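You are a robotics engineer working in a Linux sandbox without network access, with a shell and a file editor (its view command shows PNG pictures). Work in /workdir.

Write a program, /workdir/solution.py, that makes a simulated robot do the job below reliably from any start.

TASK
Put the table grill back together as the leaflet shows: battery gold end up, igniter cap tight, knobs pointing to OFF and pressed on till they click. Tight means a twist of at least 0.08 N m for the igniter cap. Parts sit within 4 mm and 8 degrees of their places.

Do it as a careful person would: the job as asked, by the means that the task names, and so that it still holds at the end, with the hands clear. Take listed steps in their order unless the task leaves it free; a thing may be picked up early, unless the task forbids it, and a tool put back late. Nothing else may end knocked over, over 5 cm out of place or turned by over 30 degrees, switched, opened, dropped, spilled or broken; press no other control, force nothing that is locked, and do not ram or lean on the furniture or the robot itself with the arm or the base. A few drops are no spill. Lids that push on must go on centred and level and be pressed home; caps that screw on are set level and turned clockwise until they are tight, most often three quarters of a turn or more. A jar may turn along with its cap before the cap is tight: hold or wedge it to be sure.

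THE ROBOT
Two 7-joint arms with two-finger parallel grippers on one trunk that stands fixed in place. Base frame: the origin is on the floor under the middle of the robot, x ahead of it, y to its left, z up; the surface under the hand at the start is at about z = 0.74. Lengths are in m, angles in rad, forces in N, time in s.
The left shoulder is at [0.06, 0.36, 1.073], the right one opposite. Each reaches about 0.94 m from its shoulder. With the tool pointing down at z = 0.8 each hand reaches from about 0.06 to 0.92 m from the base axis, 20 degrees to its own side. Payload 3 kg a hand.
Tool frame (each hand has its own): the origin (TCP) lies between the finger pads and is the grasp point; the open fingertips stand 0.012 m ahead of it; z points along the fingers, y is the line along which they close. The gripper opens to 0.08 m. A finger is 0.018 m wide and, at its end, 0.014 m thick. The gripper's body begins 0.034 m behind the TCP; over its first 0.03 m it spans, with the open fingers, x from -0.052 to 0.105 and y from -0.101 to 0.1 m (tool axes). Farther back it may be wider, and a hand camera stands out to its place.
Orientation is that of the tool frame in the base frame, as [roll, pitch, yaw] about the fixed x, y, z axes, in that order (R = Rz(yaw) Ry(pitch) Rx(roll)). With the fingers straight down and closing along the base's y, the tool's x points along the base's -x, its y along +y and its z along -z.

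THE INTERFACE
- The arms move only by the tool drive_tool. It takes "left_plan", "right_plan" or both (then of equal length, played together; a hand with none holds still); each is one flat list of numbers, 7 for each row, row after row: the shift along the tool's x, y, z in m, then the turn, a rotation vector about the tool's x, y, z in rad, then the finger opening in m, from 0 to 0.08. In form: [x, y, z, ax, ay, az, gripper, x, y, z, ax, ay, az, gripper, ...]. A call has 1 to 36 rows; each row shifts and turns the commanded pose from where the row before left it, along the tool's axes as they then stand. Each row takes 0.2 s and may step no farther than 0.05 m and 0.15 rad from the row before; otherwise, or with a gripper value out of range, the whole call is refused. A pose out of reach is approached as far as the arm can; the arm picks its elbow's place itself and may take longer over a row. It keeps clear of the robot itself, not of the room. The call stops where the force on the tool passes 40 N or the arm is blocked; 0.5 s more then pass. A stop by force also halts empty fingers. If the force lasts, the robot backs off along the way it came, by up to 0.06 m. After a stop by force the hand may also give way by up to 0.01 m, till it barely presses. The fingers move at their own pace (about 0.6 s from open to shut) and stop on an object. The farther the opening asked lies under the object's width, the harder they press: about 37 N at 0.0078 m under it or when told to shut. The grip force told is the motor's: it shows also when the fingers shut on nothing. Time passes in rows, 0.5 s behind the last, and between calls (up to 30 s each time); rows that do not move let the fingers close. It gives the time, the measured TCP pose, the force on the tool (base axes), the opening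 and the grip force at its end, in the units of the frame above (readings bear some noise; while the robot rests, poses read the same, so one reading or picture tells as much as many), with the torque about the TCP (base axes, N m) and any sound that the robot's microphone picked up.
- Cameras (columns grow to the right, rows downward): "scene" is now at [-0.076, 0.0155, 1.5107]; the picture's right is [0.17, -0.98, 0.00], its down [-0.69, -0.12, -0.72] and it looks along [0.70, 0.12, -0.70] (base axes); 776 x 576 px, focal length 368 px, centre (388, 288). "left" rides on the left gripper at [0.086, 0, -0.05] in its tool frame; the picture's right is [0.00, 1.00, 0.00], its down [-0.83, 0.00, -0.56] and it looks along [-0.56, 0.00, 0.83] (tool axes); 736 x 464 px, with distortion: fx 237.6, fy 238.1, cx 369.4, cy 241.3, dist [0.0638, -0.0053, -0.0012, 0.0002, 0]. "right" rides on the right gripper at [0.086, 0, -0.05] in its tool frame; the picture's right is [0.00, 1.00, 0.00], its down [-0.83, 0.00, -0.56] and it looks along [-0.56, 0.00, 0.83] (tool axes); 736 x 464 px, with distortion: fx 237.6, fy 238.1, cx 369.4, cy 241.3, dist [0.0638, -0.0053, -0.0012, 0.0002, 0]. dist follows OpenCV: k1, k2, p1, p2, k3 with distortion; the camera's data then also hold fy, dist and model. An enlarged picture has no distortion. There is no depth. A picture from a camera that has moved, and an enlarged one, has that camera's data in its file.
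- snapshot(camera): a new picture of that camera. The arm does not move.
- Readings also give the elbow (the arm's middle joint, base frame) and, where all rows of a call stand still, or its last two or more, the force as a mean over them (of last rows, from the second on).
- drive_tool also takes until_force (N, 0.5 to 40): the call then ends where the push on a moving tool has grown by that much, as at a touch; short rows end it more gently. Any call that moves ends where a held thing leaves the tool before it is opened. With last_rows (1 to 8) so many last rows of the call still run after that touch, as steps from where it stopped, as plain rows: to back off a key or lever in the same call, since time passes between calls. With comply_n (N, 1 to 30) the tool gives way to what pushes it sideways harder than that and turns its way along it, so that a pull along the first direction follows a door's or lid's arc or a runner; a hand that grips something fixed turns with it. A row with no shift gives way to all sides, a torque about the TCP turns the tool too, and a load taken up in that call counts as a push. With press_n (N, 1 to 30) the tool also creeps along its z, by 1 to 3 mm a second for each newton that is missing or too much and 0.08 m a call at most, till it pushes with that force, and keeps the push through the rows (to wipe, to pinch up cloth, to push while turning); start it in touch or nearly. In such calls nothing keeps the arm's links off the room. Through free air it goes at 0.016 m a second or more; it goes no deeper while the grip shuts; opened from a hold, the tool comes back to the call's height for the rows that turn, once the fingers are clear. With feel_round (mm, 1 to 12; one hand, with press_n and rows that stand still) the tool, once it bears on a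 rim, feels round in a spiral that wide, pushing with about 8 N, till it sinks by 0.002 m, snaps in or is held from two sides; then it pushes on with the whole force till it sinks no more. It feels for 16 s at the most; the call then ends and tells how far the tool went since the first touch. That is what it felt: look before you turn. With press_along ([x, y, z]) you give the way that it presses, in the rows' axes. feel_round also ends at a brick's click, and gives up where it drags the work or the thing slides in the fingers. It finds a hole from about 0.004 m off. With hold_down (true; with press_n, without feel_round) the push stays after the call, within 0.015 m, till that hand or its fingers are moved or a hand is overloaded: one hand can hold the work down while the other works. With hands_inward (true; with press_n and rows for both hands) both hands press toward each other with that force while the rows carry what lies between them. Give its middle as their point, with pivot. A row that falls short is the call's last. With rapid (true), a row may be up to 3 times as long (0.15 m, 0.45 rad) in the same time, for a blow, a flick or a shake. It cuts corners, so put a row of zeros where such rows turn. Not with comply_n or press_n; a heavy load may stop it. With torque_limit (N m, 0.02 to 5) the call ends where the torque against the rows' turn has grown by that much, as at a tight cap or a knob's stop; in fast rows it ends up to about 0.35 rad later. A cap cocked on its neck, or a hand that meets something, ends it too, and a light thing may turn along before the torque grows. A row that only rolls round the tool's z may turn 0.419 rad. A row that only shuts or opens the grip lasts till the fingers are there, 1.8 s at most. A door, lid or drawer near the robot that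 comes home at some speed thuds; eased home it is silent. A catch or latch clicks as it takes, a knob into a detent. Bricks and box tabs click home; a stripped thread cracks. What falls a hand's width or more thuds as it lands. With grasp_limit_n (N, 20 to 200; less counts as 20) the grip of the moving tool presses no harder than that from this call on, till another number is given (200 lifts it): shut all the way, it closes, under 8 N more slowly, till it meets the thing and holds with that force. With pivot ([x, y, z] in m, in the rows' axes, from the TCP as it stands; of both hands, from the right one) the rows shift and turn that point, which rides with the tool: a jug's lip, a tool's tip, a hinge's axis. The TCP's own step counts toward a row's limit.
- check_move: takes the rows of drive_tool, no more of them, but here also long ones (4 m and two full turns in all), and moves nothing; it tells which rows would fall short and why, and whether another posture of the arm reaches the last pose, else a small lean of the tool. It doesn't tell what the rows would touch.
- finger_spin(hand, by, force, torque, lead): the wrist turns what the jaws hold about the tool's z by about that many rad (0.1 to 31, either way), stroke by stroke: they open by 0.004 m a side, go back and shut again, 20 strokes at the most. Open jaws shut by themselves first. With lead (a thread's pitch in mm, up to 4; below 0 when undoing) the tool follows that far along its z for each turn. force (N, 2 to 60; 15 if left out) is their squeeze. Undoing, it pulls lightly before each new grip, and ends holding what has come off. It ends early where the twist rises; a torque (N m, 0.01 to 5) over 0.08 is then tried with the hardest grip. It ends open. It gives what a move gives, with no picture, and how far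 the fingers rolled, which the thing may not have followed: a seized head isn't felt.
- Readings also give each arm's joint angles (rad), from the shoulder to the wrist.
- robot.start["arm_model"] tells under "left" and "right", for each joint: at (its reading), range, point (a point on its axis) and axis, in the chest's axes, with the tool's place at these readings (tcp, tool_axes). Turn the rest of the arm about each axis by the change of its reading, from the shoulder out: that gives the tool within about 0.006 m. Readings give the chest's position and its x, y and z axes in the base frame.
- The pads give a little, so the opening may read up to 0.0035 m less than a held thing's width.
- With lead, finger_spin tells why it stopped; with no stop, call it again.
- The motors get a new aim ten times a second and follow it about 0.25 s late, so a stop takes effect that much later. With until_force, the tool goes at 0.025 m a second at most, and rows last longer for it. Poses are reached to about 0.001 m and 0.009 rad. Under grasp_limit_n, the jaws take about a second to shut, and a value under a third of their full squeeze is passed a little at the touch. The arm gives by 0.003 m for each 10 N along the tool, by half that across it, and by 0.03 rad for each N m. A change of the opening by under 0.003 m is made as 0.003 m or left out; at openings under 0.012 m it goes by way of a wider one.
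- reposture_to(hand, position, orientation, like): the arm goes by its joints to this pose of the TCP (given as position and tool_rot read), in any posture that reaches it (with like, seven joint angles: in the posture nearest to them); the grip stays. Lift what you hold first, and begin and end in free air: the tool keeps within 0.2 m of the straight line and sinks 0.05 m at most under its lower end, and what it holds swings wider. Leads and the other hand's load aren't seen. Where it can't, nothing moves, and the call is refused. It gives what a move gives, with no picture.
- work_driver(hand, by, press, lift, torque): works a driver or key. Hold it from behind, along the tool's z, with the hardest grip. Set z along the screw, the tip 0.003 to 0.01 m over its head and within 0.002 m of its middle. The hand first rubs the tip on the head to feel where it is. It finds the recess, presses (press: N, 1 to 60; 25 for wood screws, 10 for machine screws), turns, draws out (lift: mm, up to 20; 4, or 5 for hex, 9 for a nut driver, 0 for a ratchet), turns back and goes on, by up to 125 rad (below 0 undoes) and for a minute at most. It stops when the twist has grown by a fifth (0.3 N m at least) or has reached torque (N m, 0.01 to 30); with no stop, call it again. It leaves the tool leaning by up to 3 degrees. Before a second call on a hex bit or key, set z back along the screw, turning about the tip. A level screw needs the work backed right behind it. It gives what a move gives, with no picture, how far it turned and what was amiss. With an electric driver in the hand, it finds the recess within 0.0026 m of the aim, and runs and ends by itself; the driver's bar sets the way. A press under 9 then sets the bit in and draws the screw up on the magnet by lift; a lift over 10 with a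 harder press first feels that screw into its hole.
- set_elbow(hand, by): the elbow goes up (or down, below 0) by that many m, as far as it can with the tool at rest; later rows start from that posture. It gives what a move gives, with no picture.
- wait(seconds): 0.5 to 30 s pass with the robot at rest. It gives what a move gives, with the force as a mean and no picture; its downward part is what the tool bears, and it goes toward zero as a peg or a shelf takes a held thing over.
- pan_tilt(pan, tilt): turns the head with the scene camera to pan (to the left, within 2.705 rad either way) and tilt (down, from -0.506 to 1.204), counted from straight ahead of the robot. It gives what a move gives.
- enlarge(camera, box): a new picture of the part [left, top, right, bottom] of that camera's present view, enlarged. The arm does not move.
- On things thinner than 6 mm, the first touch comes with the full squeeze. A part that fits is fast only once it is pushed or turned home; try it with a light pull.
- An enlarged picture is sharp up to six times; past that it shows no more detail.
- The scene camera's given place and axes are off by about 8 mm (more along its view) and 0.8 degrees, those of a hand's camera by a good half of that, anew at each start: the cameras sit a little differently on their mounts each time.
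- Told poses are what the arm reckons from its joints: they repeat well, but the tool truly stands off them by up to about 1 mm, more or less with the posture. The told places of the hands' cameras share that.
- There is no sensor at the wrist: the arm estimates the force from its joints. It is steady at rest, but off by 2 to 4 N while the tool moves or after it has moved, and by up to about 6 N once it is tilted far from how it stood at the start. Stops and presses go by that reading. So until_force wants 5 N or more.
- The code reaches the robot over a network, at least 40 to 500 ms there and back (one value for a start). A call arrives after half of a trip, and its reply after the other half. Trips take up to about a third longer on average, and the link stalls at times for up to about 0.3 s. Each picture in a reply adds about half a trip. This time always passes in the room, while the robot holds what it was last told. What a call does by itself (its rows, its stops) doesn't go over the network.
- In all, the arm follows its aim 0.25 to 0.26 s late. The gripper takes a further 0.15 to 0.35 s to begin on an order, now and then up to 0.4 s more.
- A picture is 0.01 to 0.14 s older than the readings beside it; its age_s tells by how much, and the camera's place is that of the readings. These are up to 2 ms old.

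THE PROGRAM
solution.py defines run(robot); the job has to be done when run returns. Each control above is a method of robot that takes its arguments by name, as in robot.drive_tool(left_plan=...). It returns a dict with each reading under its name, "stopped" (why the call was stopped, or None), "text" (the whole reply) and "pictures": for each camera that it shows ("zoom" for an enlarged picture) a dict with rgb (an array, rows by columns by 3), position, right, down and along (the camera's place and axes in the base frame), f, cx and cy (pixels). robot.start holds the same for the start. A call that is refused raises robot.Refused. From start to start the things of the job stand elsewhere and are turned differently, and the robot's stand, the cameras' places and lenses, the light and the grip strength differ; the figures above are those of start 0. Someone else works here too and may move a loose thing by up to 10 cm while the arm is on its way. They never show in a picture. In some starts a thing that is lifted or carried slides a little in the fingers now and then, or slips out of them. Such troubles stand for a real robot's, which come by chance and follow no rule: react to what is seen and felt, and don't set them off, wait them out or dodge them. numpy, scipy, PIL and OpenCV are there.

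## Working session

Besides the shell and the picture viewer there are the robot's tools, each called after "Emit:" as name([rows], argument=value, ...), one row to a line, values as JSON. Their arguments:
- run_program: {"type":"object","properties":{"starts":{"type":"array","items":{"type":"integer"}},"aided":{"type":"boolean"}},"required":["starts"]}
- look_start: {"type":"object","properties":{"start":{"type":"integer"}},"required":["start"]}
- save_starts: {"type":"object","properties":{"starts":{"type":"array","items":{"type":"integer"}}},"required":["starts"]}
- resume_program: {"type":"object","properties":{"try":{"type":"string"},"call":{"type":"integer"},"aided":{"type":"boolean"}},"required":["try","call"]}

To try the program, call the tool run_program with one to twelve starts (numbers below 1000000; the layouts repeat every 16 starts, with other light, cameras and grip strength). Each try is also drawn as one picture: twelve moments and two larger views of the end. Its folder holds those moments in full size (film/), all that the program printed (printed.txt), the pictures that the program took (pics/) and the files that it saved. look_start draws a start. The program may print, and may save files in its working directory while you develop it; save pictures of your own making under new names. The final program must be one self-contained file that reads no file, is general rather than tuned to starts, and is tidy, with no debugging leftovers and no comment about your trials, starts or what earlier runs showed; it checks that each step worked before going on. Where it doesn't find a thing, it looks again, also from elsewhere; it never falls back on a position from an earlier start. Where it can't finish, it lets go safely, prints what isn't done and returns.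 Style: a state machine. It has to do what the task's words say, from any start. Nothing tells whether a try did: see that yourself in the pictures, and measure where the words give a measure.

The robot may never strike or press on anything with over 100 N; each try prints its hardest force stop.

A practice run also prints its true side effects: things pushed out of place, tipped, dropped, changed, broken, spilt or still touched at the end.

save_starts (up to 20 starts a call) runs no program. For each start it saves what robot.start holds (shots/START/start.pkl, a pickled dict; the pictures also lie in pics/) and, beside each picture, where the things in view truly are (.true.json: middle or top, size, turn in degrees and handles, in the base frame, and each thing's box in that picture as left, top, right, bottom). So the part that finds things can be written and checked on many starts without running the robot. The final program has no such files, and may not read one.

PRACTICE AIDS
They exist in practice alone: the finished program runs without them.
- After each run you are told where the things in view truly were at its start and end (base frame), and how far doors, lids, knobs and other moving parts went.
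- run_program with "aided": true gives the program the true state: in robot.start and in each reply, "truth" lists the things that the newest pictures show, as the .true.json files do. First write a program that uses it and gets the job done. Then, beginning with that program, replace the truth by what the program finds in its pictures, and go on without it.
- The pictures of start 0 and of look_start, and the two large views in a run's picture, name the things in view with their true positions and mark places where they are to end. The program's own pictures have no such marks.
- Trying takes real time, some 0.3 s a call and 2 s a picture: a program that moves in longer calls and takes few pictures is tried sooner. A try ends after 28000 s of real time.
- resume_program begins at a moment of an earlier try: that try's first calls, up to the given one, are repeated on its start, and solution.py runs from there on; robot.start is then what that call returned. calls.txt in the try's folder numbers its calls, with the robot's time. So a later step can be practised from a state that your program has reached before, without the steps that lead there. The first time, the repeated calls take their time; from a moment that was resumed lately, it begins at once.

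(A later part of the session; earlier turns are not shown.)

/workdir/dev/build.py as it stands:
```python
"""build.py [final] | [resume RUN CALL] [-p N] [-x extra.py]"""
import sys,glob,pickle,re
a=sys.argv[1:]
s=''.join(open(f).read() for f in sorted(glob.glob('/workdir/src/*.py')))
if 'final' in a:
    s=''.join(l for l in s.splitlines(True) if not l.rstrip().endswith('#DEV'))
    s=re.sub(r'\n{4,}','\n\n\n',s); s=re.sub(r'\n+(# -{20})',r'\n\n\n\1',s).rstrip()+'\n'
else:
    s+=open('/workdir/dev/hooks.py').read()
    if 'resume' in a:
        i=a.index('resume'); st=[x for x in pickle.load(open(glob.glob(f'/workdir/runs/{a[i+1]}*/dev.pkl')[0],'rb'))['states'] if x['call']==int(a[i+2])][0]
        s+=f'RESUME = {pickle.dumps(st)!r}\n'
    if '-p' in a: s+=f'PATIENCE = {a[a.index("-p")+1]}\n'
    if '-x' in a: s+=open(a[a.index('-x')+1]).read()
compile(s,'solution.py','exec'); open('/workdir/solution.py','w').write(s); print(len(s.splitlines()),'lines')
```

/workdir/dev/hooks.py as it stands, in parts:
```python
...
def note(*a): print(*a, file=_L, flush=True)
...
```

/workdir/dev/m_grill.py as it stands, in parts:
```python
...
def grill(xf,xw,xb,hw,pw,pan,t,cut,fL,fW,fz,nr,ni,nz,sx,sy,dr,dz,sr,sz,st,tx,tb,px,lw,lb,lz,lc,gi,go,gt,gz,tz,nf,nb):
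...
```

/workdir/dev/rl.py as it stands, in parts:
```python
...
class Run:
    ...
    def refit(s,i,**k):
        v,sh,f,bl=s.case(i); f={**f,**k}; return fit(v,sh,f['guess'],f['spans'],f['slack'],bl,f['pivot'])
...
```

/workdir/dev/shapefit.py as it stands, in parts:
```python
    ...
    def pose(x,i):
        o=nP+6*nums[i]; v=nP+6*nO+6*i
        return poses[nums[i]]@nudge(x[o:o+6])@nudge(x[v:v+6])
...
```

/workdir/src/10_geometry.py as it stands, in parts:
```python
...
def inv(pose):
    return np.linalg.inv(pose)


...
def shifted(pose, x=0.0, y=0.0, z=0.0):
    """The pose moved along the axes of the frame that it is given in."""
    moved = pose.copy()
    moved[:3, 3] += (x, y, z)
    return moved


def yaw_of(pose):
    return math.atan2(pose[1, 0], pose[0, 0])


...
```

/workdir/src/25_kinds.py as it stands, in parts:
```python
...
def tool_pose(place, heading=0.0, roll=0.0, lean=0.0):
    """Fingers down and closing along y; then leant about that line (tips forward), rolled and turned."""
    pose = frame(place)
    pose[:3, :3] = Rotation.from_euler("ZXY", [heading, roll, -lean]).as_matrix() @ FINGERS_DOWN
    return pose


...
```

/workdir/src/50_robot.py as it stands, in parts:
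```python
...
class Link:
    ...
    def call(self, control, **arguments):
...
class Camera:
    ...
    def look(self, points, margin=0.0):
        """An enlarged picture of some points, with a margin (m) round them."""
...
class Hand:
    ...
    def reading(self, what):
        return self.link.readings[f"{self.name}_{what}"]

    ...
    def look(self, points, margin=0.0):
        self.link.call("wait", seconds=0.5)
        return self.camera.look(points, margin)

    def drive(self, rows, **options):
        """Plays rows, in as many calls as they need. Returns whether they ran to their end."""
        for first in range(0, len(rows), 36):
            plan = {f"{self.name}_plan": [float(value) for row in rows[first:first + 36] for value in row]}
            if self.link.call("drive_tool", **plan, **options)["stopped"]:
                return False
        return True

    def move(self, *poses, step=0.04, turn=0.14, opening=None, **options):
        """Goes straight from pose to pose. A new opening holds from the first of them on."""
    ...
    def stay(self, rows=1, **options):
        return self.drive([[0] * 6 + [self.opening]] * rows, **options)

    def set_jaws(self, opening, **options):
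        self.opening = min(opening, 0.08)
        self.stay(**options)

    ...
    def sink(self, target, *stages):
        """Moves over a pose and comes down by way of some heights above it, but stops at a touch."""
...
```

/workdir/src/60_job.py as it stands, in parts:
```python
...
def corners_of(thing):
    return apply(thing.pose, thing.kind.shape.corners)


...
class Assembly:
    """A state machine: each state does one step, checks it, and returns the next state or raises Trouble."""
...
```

```bash
cd /workdir; python3 dev/lg.py 011_start7 420 560 | sed -e 's/stopped in row \([0-9]*\) (right hand)/ROW\1/; s/; the commanded.*//' | sed -z 's/\n j7/ j7/g' | cut -c1-200
```

```text
 c420 t826 r 11 uf z=24.8 w=42.9 F [-2.6 3.0 -3.8] Tz=03 err [-0.5 0.6 -0.1] [-5.0 5.0 2.]
 c421 t828 r 1 {'grasp_limit_n': 200} z=24.9 w=30 F [-2.6 3.0 -3.9] Tz=03
 c422 t830 r 5 z=65.7 w=30 F [-2.2 0.6 -1.4] Tz=07 err [-0.2 -0.5 0.8] [-1.0 -1.0 1.]
CARRY after call 422
 c423 t834 r 17 z=121.3 w=30 F [-2.4 -0.3 -2.6] Tz=06 err [1.8 -0.3 -0.2] [2.0 4.0 -3.]
 fit2 pic2 igniter cap s=0.97 mm [0 0 0.4] deg [0 -0.4 0 ]
 fit3 pic3 grill s=0.90 mm [0.1 -0.2 0 ] deg [0 0 0.]
 c428 t839 r 6 uf z=104.8 w=30 F [-1.2 2.1 -2.0 ] Tz=01 err [0.6 0.7 -0.5] [2.0 -1.0 -6.]
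 c429 t841 r 4 uf z=98.2 w=30 F [-1.4 0.7 -1.5] Tz=02 err [-0.2 -0.5 0.9] [2.0 -1.0 3.]
 c430 t843 r 10 {'press_n': 6} z=91.4 w=30 F [-4.1 0.2 6.4] Tz=01
 c431 t844 r 1 {'grasp_limit_n': 30} z=91.4 w=30 F [-4.1 0 6.3] Tz=02
 c432 t847 r 7 {'press_n': 4, 'torque_limit': 0.15} z=90.9 w=30 F [-2.5 -0.6 2.1] Tz=06 j7 1.442
 c433 t849 r 1 z=90.7 w=37.0 F [-0.8 0.1 -1.5] Tz=07
 c434 t851 r 10 z=88.1 w=37.0 F [-3.1 -0.5 -2.2] Tz=-0.17 err [-0.8 -0.9 -2.6] [-3.0 -5.0 0.] j7 0.159
 c435 t853 r 1 {'grasp_limit_n': 30} z=88.1 w=30.3 F [-2.7 0.8 -1.3] Tz=-0.12
 c436 t854 r 7 {'press_n': 4, 'torque_limit': 0.15} z=88.0 w=30.3 F [-2.8 1.3 -0.9] Tz=01 ROW3: the torque grew by the amount asked j7 0.374
 c437 t856 r 1 z=88.0 w=37.4 F [-2.1 0.4 -1.1] Tz=04
 c438 t857 r 2 z=88.0 w=37.4 F [-1.6 0.5 0.4] Tz=03 err [0 0.3 0 ] [-3.0 -2.0 5.] j7 0.148
 c439 t858 r 1 {'grasp_limit_n': 30} z=88.2 w=30.3 F [-3.3 0 0 ] Tz=02
 c440 t860 r 7 {'press_n': 4, 'torque_limit': 0.15} z=87.8 w=30.3 F [-4.9 -3.6 4.6] Tz=01 j7 1.412
 c441 t862 r 1 z=87.7 w=37.4 F [-2.2 -0.4 -1.2] Tz=03
 c442 t864 r 10 z=85.5 w=37.4 F [-1.4 0.8 -0.7] Tz=-0.24 err [0.5 1.0 -2.2] [3.0 -2.0 2.] j7 0.131
 c443 t865 r 1 {'grasp_limit_n': 30} z=85.4 w=31.1 F [-2.5 0.9 -0.6] Tz=-0.30
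 c444 t867 r 7 {'press_n': 4, 'torque_limit': 0.15} z=85.3 w=31.1 F [-0.9 2.0 -1.8] Tz=07 ROW3: the torque grew by the amount asked j7 0.489
 c445 t868 r 1 z=85.2 w=37.0 F [-1.3 1.6 -2.3] Tz=09
 c446 t869 r 3 z=85.9 w=37.0 F [-0.9 1.3 0.4] Tz=08 err [0.6 -0.6 0.7] [4.0 -2.0 3.] j7 0.120
 c447 t871 r 1 {'grasp_limit_n': 30} z=85.6 w=31.1 F [-0.8 1.7 -0.7] Tz=05
 c448 t873 r 7 {'press_n': 4, 'torque_limit': 0.15} z=85.2 w=31.1 F [-3.2 -3.0 5.5] Tz=04 j7 1.382
 c449 t875 r 1 z=85.1 w=37.0 F [-0.5 1.0 -1.0 ] Tz=03
 c450 t878 r 10 z=83.2 w=37.0 F [-0.7 0.4 1.0 ] Tz=02 err [-0.5 0.7 -1.9] [3.0 0 -4.] j7 0.113
 c451 t879 r 1 {'grasp_limit_n': 30} z=83.3 w=30.7 F [-1.5 1.2 -0.9] Tz=04
 c452 t882 r 7 {'press_n': 4, 'torque_limit': 0.15} z=82.5 w=30.7 F [-3.3 -4.2 3.8] Tz=0.12 j7 1.372
 c453 t884 r 1 z=82.5 w=36.6 F [-1.0 1.4 -0.3] Tz=0.10
 c454 t887 r 11 z=80.6 w=36.6 F [-1.5 0.9 -0.2] Tz=06 err [0.1 1.1 -1.9] [0 3.0 7.] j7 089
 c455 t888 r 1 {'grasp_limit_n': 30} z=80.5 w=31.1 F [-0.6 0 -0.1] Tz=08
 c456 t890 r 7 {'press_n': 4, 'torque_limit': 0.15} z=80 w=31.1 F [-0.6 -6.3 5.5] Tz=-0.15 j7 1.351
 c457 t892 r 1 z=79.9 w=37.0 F [-0.1 0.5 -0.8] Tz=-0.13
 c458 t895 r 10 z=77.7 w=37.0 F [-2.4 -0.1 -1.6] Tz=-0.16 err [0.2 1.6 -2.2] [-7.0 6.0 1.] j7 082
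 c459 t896 r 1 {'grasp_limit_n': 30} z=77.3 w=30.7 F [0.1 -2.7 -0.2] Tz=-0.12
 c460 t899 r 7 {'press_n': 4, 'torque_limit': 0.15} z=76.9 w=30.7 F [-0.6 -0.4 -1.3] Tz=-0.12 ROW7: the torque grew by the amount asked j7 1.063
 c461 t900 r 1 z=76.9 w=36.6 F [-1.1 -0.5 -1.8] Tz=-0.13
 c462 t902 r 8 z=76.5 w=36.6 F [0.8 -1.1 -1.8] Tz=02 err [-0.1 0.1 -0.4] [3.0 0 3.] j7 070
 c463 t910 r finger_spin {'hand': 'right', 'by': 1.4, 'force': 30, 'torque': 0.15, 'lead': 2} z=77.0 w=48.1 F [-2.2 1.5 -0.2] Tz=-0.14 fingers rolled: 1.396 | strokes: 2 j7 1.306
 c464 t913 r 11 z=76.9 w=40 F [-0.9 0.9 -2.3] Tz=-0.18 err [-0.8 0.3 -0.1] [-3.0 2.0 7.] j7 037
 c465 t920 r finger_spin {'hand': 'right', 'by': 1.4, 'force': 30, 'torque': 0.15, 'lead': 2} z=76.0 w=47.7 F [-1.1 1.5 -2.2] Tz=-0.11 fingers rolled: 1.396 | strokes: 2 j7 1.292
 c466 t923 r 10 z=76.2 w=39.6 F [-1.4 3.4 -0.2] Tz=-0.14 err [0.4 0 0.2] [-6.0 -3.0 -2.] j7 040
 c467 t925 r 5 z=76.4 w=39.6 F [-1.2 0.6 -0.8] Tz=09 err [0.1 0 0.2] [2.0 0 0.] j7 0.661
 c468 t926 r 1 {'grasp_limit_n': 200} z=76.5 w=31.1 F [-0.5 -0.1 -1.6] Tz=06
 c469 t928 r 4 z=76.5 w=31.1 F [-0.2 -0.6 -1.3] Tz=07
 c470 t929 r 4 z=76.5 w=31.1 F [-0.5 1.4 -1.5] Tz=04 j7 0.654
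 c471 t931 r 4 z=76.5 w=31.1 F [-1.1 1.4 -0.8] Tz=02 j7 0.646
 c472 t932 r 4 z=76.5 w=31.1 F [-1.7 0.1 -0.5] Tz=08 j7 0.635
 c473 t934 r 4 z=76.5 w=31.1 F [-1.5 -0.1 -1.8] Tz=-0.10 j7 0.627
 c474 t935 r 4 z=76.6 w=30.7 F [-2.8 0.6 0.6] Tz=05 j7 0.620
 c475 t936 r 4 z=76.6 w=30.7 F [-3.1 1.2 -0.5] Tz=00 j7 0.607
 c476 t938 r 4 z=76.6 w=30.7 F [-2.9 0 -1.2] Tz=05 j7 0.600
 c477 t940 r 4 z=76.6 w=30.7 F [-2.6 0.7 -1.2] Tz=06 j7 0.592
 c478 t941 r 4 z=76.6 w=30.7 F [-1.9 0.5 -0.3] Tz=-0.13 j7 0.579
 c479 t942 r 4 z=76.6 w=30.7 F [-1.4 1.5 -0.6] Tz=06 j7 0.572
 c480 t944 r 4 z=76.6 w=30.7 F [-1.4 -0.1 0.7] Tz=02 j7 0.585
 c481 t945 r 4 z=76.6 w=30.7 F [-1.0 0.5 -0.4] Tz=08 j7 0.597
 c482 t947 r 4 z=76.6 w=30.7 F [-0.4 -0.5 1.5] Tz=05 j7 0.609
 c483 t948 r 4 z=76.6 w=30.7 F [-1.1 1.3 -1.1] Tz=09 j7 0.625
 c484 t950 r 4 z=76.6 w=30.7 F [0.4 -0.1 -1.3] Tz=-0.13 j7 0.634
 c485 t951 r 4 z=76.6 w=30.7 F [-1.5 1.8 -1.1] Tz=08 j7 0.646
 c486 t953 r 4 z=76.6 w=30.7 F [0.2 1.8 -1.5] Tz=-0.11 j7 0.665
 c487 t954 r 4 z=76.6 w=30.7 F [-1.1 0.1 -1.8] Tz=-0.15 j7 0.681
 c488 t956 r 4 z=76.6 w=30.7 F [-1.7 1.1 -1.3] Tz=-0.19 j7 0.688
 c489 t957 r 4 z=76.6 w=30.7 F [-2.1 0.3 -1.5] Tz=-0.22 j7 0.703
 c490 t959 r 4 z=76.5 w=30.7 F [-2.5 1.7 -2.4] Tz=-0.12 j7 0.719
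 c491 t960 r 4 z=76.5 w=30.7 F [-2.0 1.5 -0.7] Tz=-0.21 j7 0.728
 c492 t962 r 4 z=76.5 w=30.7 F [-1.6 1.7 -0.1] Tz=-0.14 j7 0.740
 c493 t963 r 4 z=76.5 w=30.7 F [-1.3 2.0 0.5] Tz=-0.16 j7 0.756
 c494 t965 r 4 z=76.5 w=30.7 F [-1.9 0.7 -1.4] Tz=-0.13 j7 0.770
 c495 t966 r 4 z=76.5 w=30.7 F [-1.2 0.1 -1.9] Tz=-0.23 j7 0.787
 c496 t968 r 4 z=76.5 w=30.7 F [-1.3 1.1 -1.1] Tz=-0.22 j7 0.794
 c497 t969 r 4 z=76.5 w=30.7 F [-1.9 1.4 -0.8] Tz=-0.16 j7 0.810
 c498 t971 r 4 z=76.5 w=30.7 F [-1.4 0.9 -1.6] Tz=-0.22 j7 0.826
 c499 t972 r 4 z=76.5 w=30.7 F [-0.6 0.4 -0.9] Tz=-0.18 j7 0.834
 c500 t974 r 4 z=76.5 w=30.7 F [-1.0 0.3 -1.0 ] Tz=-0.23 j7 0.853
 c501 t975 r 4 z=76.5 w=30.7 F [0.3 0.3 -1.2] Tz=-0.17 j7 0.866
 c502 t976 r 4 z=76.5 w=30.7 F [-2.7 0.6 0 ] Tz=-0.23 j7 0.881
 c503 t978 r 4 z=76.5 w=30.7 F [-1.7 0.8 -1.2] Tz=-0.20 j7 0.888
```

```bash
cd /workdir && cat > /tmp/x.py <<'E'

def screw_on(self):
    hand = self.hand
    tool = self.move.place.pose @ inv(self.held)
    g = yaw_of(self.bench.grill.pose)
    tool = tool_pose(tool[:3, 3], g + 0.7)
    hand.sink(tool, 0.02, 0.012)
    hand.stay(10, press_n=6)
    def j(): note("   j7 %.3f" % hand.reading("joint angles")[6])
    def see():
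        hand.set_jaws(0.04); hand.move(tool_pose([*tool[:2, 3], 0.74 + 0.092], g)); hand.move(tool_pose([*tool[:2, 3], 0.74 + 0.092], g))
        self.thing.pose = self.move.place.pose.copy()
        self.bench.refit(hand.look(corners_of(self.thing), 0.02), self.thing, [0, 0, 0.008, 0, 0, 0], [.0005, .0005, 0, 0.02, 0.02, 0], hand)
    see(); hits = 0
    for k in range(9):
        r = self.link.call("finger_spin", hand=hand.name, by=4, force=30, torque=0.15, lead=2); j(); see()
        hits += bool(r["stopped"])
        if hits == 3: break
    note({k: v for k, v in r.items() if not k.startswith(("left", "right", "truth", "text"))})
    hand.set_jaws(0, grasp_limit_n=200); hand.stay(4)
    for k in range(8):
        hand.drive([[0, 0, 0, 0, 0, 0.01, 0]] + [[0] * 7] * 9); j()
    for k in range(14):
        hand.drive([[0, 0, 0, 0, 0, -0.015, 0]] + [[0] * 7] * 9); j()
    hand.move(shifted(hand.pose, z=0.003)); hand.stay(5)
Assembly.screw_on = screw_on
E
python3 dev/build.py resume 009_start7 415 -p 1 -x /tmp/x.py
```

```text
1544 lines
```

Emit:
resume_program(try="009_start7", call=415, aided=true)

```text
start 7: the program ran to its end; ended at 1075 s after 92 calls; force stops 0; side effects: tg igniter is still touched; picture: runs/012_start7/film.png
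truly, at the start (base frame, m): table grill middle [0.709, 0.08, 0.788], turned -86.0 degrees; grease cup middle [0.805, -0.286, 0.751], turned -99.0 degrees; burner tube middle [0.671, 0.412, 0.75], turned -85.0 degrees; briquette tray middle [0.855, 0.411, 0.746], turned -91.0 degrees; cooking grate middle [0.656, 0.302, 0.757], turned -94.0 degrees; ceramic briquette middle [0.617, -0.102, 0.752], turned -77.0 degrees; ceramic briquette middle [0.675, -0.116, 0.752], turned -85.0 degrees; ceramic briquette middle [0.758, -0.091, 0.752], turned -97.0 degrees; ceramic briquette middle [0.849, -0.127, 0.752], turned -102.0 degrees; burner tube middle [0.685, 0.505, 0.75], turned -61.0 degrees; briquette tray middle [0.912, 0.518, 0.746], turned -97.0 degrees; cooking grate middle [0.856, 0.3, 0.757], turned -93.0 degrees; ceramic briquette middle [0.606, -0.164, 0.752], turned -80.0 degrees; ceramic briquette middle [0.682, -0.197, 0.752], turned -73.0 degrees; ceramic briquette middle [0.757, -0.156, 0.752], turned -86.0 degrees; ceramic briquette middle [0.846, -0.208, 0.752], turned -76.0 degrees
truly, at the end (base frame, m): table grill middle [0.709, 0.08, 0.788], turned -86.0 degrees; grease cup middle [0.746, 0.082, 0.779], turned -86.0 degrees; briquette tray middle [0.751, 0.026, 0.801], turned -86.0 degrees; cooking grate middle [0.744, 0.139, 0.845], turned 94.0 degrees; ceramic briquette middle [0.685, 0.135, 0.811], turned 94.0 degrees; ceramic briquette middle [0.73, 0.024, 0.815], turned -86.0 degrees; ceramic briquette middle [0.723, 0.138, 0.811], turned -86.0 degrees; ceramic briquette middle [0.762, 0.141, 0.811], turned 95.0 degrees; burner tube middle [0.751, 0.025, 0.781], turned -86.0 degrees; briquette tray middle [0.743, 0.14, 0.801], turned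 -86.0 degrees; cooking grate middle [0.752, 0.026, 0.845], turned -86.0 degrees; ceramic briquette middle [0.801, 0.144, 0.811], turned -86.0 degrees; ceramic briquette middle [0.769, 0.027, 0.811], turned -85.0 degrees; ceramic briquette middle [0.808, 0.031, 0.811], turned -85.0 degrees; igniter battery middle [0.623, 0.074, 0.799], turned -111.0 degrees; gas knob middle [0.596, -0.281, 0.753], turned -41.0 degrees
```

```bash
cd /workdir; python3 dev/lg.py 012_start7 430 560 | grep -v " r [0-9]* z=.* w=\(39\|40\)" | sed -e "s/{'hand.*2}//" | sed -z 's/\n j7/ j7/g' | cut -c1-260
```

```text
 c430 t844 r 10 {'press_n': 6} z=90.3 w=30 F [-5.6 -2.6 7.0 ] Tz=00
 fit4 pic4 igniter cap s=0.95 mm [0.3 -0.2 6.2] deg [0 0.1 0 ]
 c436 t869 r finger_spin  z=91.5 w=47.0 F [-1.0 0.1 -0.7] Tz=-0.10 fingers rolled: 3.997 | strokes: 3 j7 1.422
 fit5 pic5 igniter cap s=0.97 mm [0.3 -0.2 5.0 ] deg [0 0.2 0 ]
 c442 t892 r finger_spin  z=90.7 w=47.4 F [-1.2 0.8 0 ] Tz=03 fingers rolled: 3.997 | strokes: 2 j7 1.407
 fit6 pic6 igniter cap s=0.97 mm [0.2 -0.5 3.5] deg [0 0.2 0 ]
 c448 t916 r finger_spin  z=90.6 w=47.0 F [-0.1 -0.9 -3.2] Tz=-0.17 fingers rolled: 3.997 | strokes: 2 j7 1.398
 fit7 pic7 igniter cap s=0.96 mm [0.2 -0.2 2.2] deg [-0.1 0.1 0 ]
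 c454 t939 r finger_spin  z=91.0 w=45.9 F [-1.3 1.5 -0.1] Tz=04 fingers rolled: 3.997 | strokes: 2 j7 1.388
 fit8 pic8 igniter cap s=0.98 mm [0.4 -0.3 1.1] deg [0 0.1 0 ]
 c460 t971 r finger_spin  z=90.7 w=47.0 F [-1.6 1.8 -0.8] Tz=06 the twist at the wrist rose to the torque asked for fingers rolled: 2.897 | strokes: 3 | stopped: the twist at the wrist rose to the torque asked for j7 -0.487
 fit9 pic9 igniter cap s=0.98 mm [0.5 -0.5 0 ] deg [0 0 0.]
 c466 t990 r finger_spin  z=91.5 w=46.2 F [-0.1 1.1 -0.9] Tz=-0.31 the twist at the wrist rose to the torque asked for fingers rolled: 035 | strokes: 2 | stopped: the twist at the wrist rose to the torque asked for j7 0.735
 fit10 pic10 igniter cap s=0.99 mm [0.4 -0.3 0 ] deg [0 0 0.]
 c472 t1006 r finger_spin  z=92.6 w=45.9 F [-1.4 2.6 -0.4] Tz=08 the twist at the wrist rose to the torque asked for fingers rolled: 035 | strokes: 2 | stopped: the twist at the wrist rose to the torque asked for j7 0.726
 fit11 pic11 igniter cap s=0.98 mm [0.2 -0.2 -0.2] deg [0 0.1 0 ]
{'stopped': 'the twist at the wrist rose to the torque asked for', 'time': 1006.2, 'chest position': [0001, 0001, 1.0729], 'chest axes': [[1.0, 0, 0], [0, 1.0, 0], [0, 0, 1.0]], 'head pan, tilt': [073, 0.771], 'fingers rolled': 035, 'strokes': 2, 'pictures': {
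 c478 t1012 r 1 {'grasp_limit_n': 200} z=91.7 w=30 F [0 1.1 -1.1] Tz=06
 c479 t1013 r 4 z=91.7 w=30 F [0 0.9 -1.2] Tz=08
 c480 t1016 r 10 z=91.7 w=30 F [-1.5 0.4 -0.5] Tz=02 j7 0.641
 c481 t1019 r 10 z=91.7 w=30 F [-2.5 0.6 0.2] Tz=03 j7 0.646
 c482 t1021 r 10 z=91.7 w=30 F [-2.4 1.2 -1.7] Tz=05 j7 0.651
 c483 t1024 r 10 z=91.7 w=30 F [-1.3 -0.3 -1.4] Tz=07 j7 0.665
 c484 t1027 r 10 z=91.7 w=30 F [-1.7 0.8 -2.0 ] Tz=09 j7 0.667
 c485 t1030 r 10 z=91.7 w=30 F [-1.2 1.7 -1.7] Tz=0.14 j7 0.677
 c486 t1032 r 10 z=91.7 w=30 F [-1.0 0.2 -1.9] Tz=0.15 j7 0.686
 c487 t1035 r 10 z=91.7 w=30 F [-0.8 0.7 -0.9] Tz=0.16 j7 0.695
 c488 t1038 r 10 z=91.7 w=30 F [-1.3 1.2 0.2] Tz=-0.13 j7 0.689
 c489 t1040 r 10 z=91.7 w=30 F [-3.0 1.1 -1.6] Tz=-0.10 j7 0.677
 c490 t1043 r 10 z=91.7 w=30 F [-4.2 0.5 -2.0 ] Tz=-0.12 j7 0.665
 c491 t1046 r 10 z=91.7 w=30 F [-1.4 1.7 -2.8] Tz=07 j7 0.653
 c492 t1048 r 10 z=91.7 w=30 F [-1.0 1.5 -1.7] Tz=07 j7 0.637
 c493 t1051 r 10 z=91.7 w=30 F [-0.3 1.6 -2.4] Tz=-0.14 j7 0.625
 c494 t1054 r 10 z=91.7 w=30 F [-2.7 1.4 -2.0 ] Tz=-0.22 j7 0.613
 c495 t1056 r 10 z=91.7 w=30 F [-2.8 -0.4 -1.8] Tz=-0.24 j7 0.595
 c496 t1059 r 10 z=91.7 w=30 F [-1.7 -0.1 -1.4] Tz=-0.21 j7 0.583
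 c497 t1062 r 10 z=91.7 w=30 F [-2.1 1.8 -1.4] Tz=-0.27 j7 0.571
 c498 t1064 r 10 z=91.7 w=30 F [-2.1 0.2 -0.6] Tz=-0.19 j7 0.553
 c499 t1067 r 10 z=91.7 w=30 F [-0.8 2.2 -1.4] Tz=-0.19 j7 0.541
 c500 t1070 r 10 z=91.7 w=30 F [-2.3 0.9 -0.5] Tz=-0.11 j7 0.527
 c501 t1073 r 10 z=91.7 w=30 F [0.1 0.5 -0.5] Tz=-0.12 j7 0.513
 c502 t1074 r 1 z=91.7 w=30 F [1.4 1.7 -7.0 ] Tz=-0.12 err [0 0 -3.] [0 0 0.]
 c503 t1075 r 5 z=91.8 w=30 F [-0.2 0.9 -9.3] Tz=09
```

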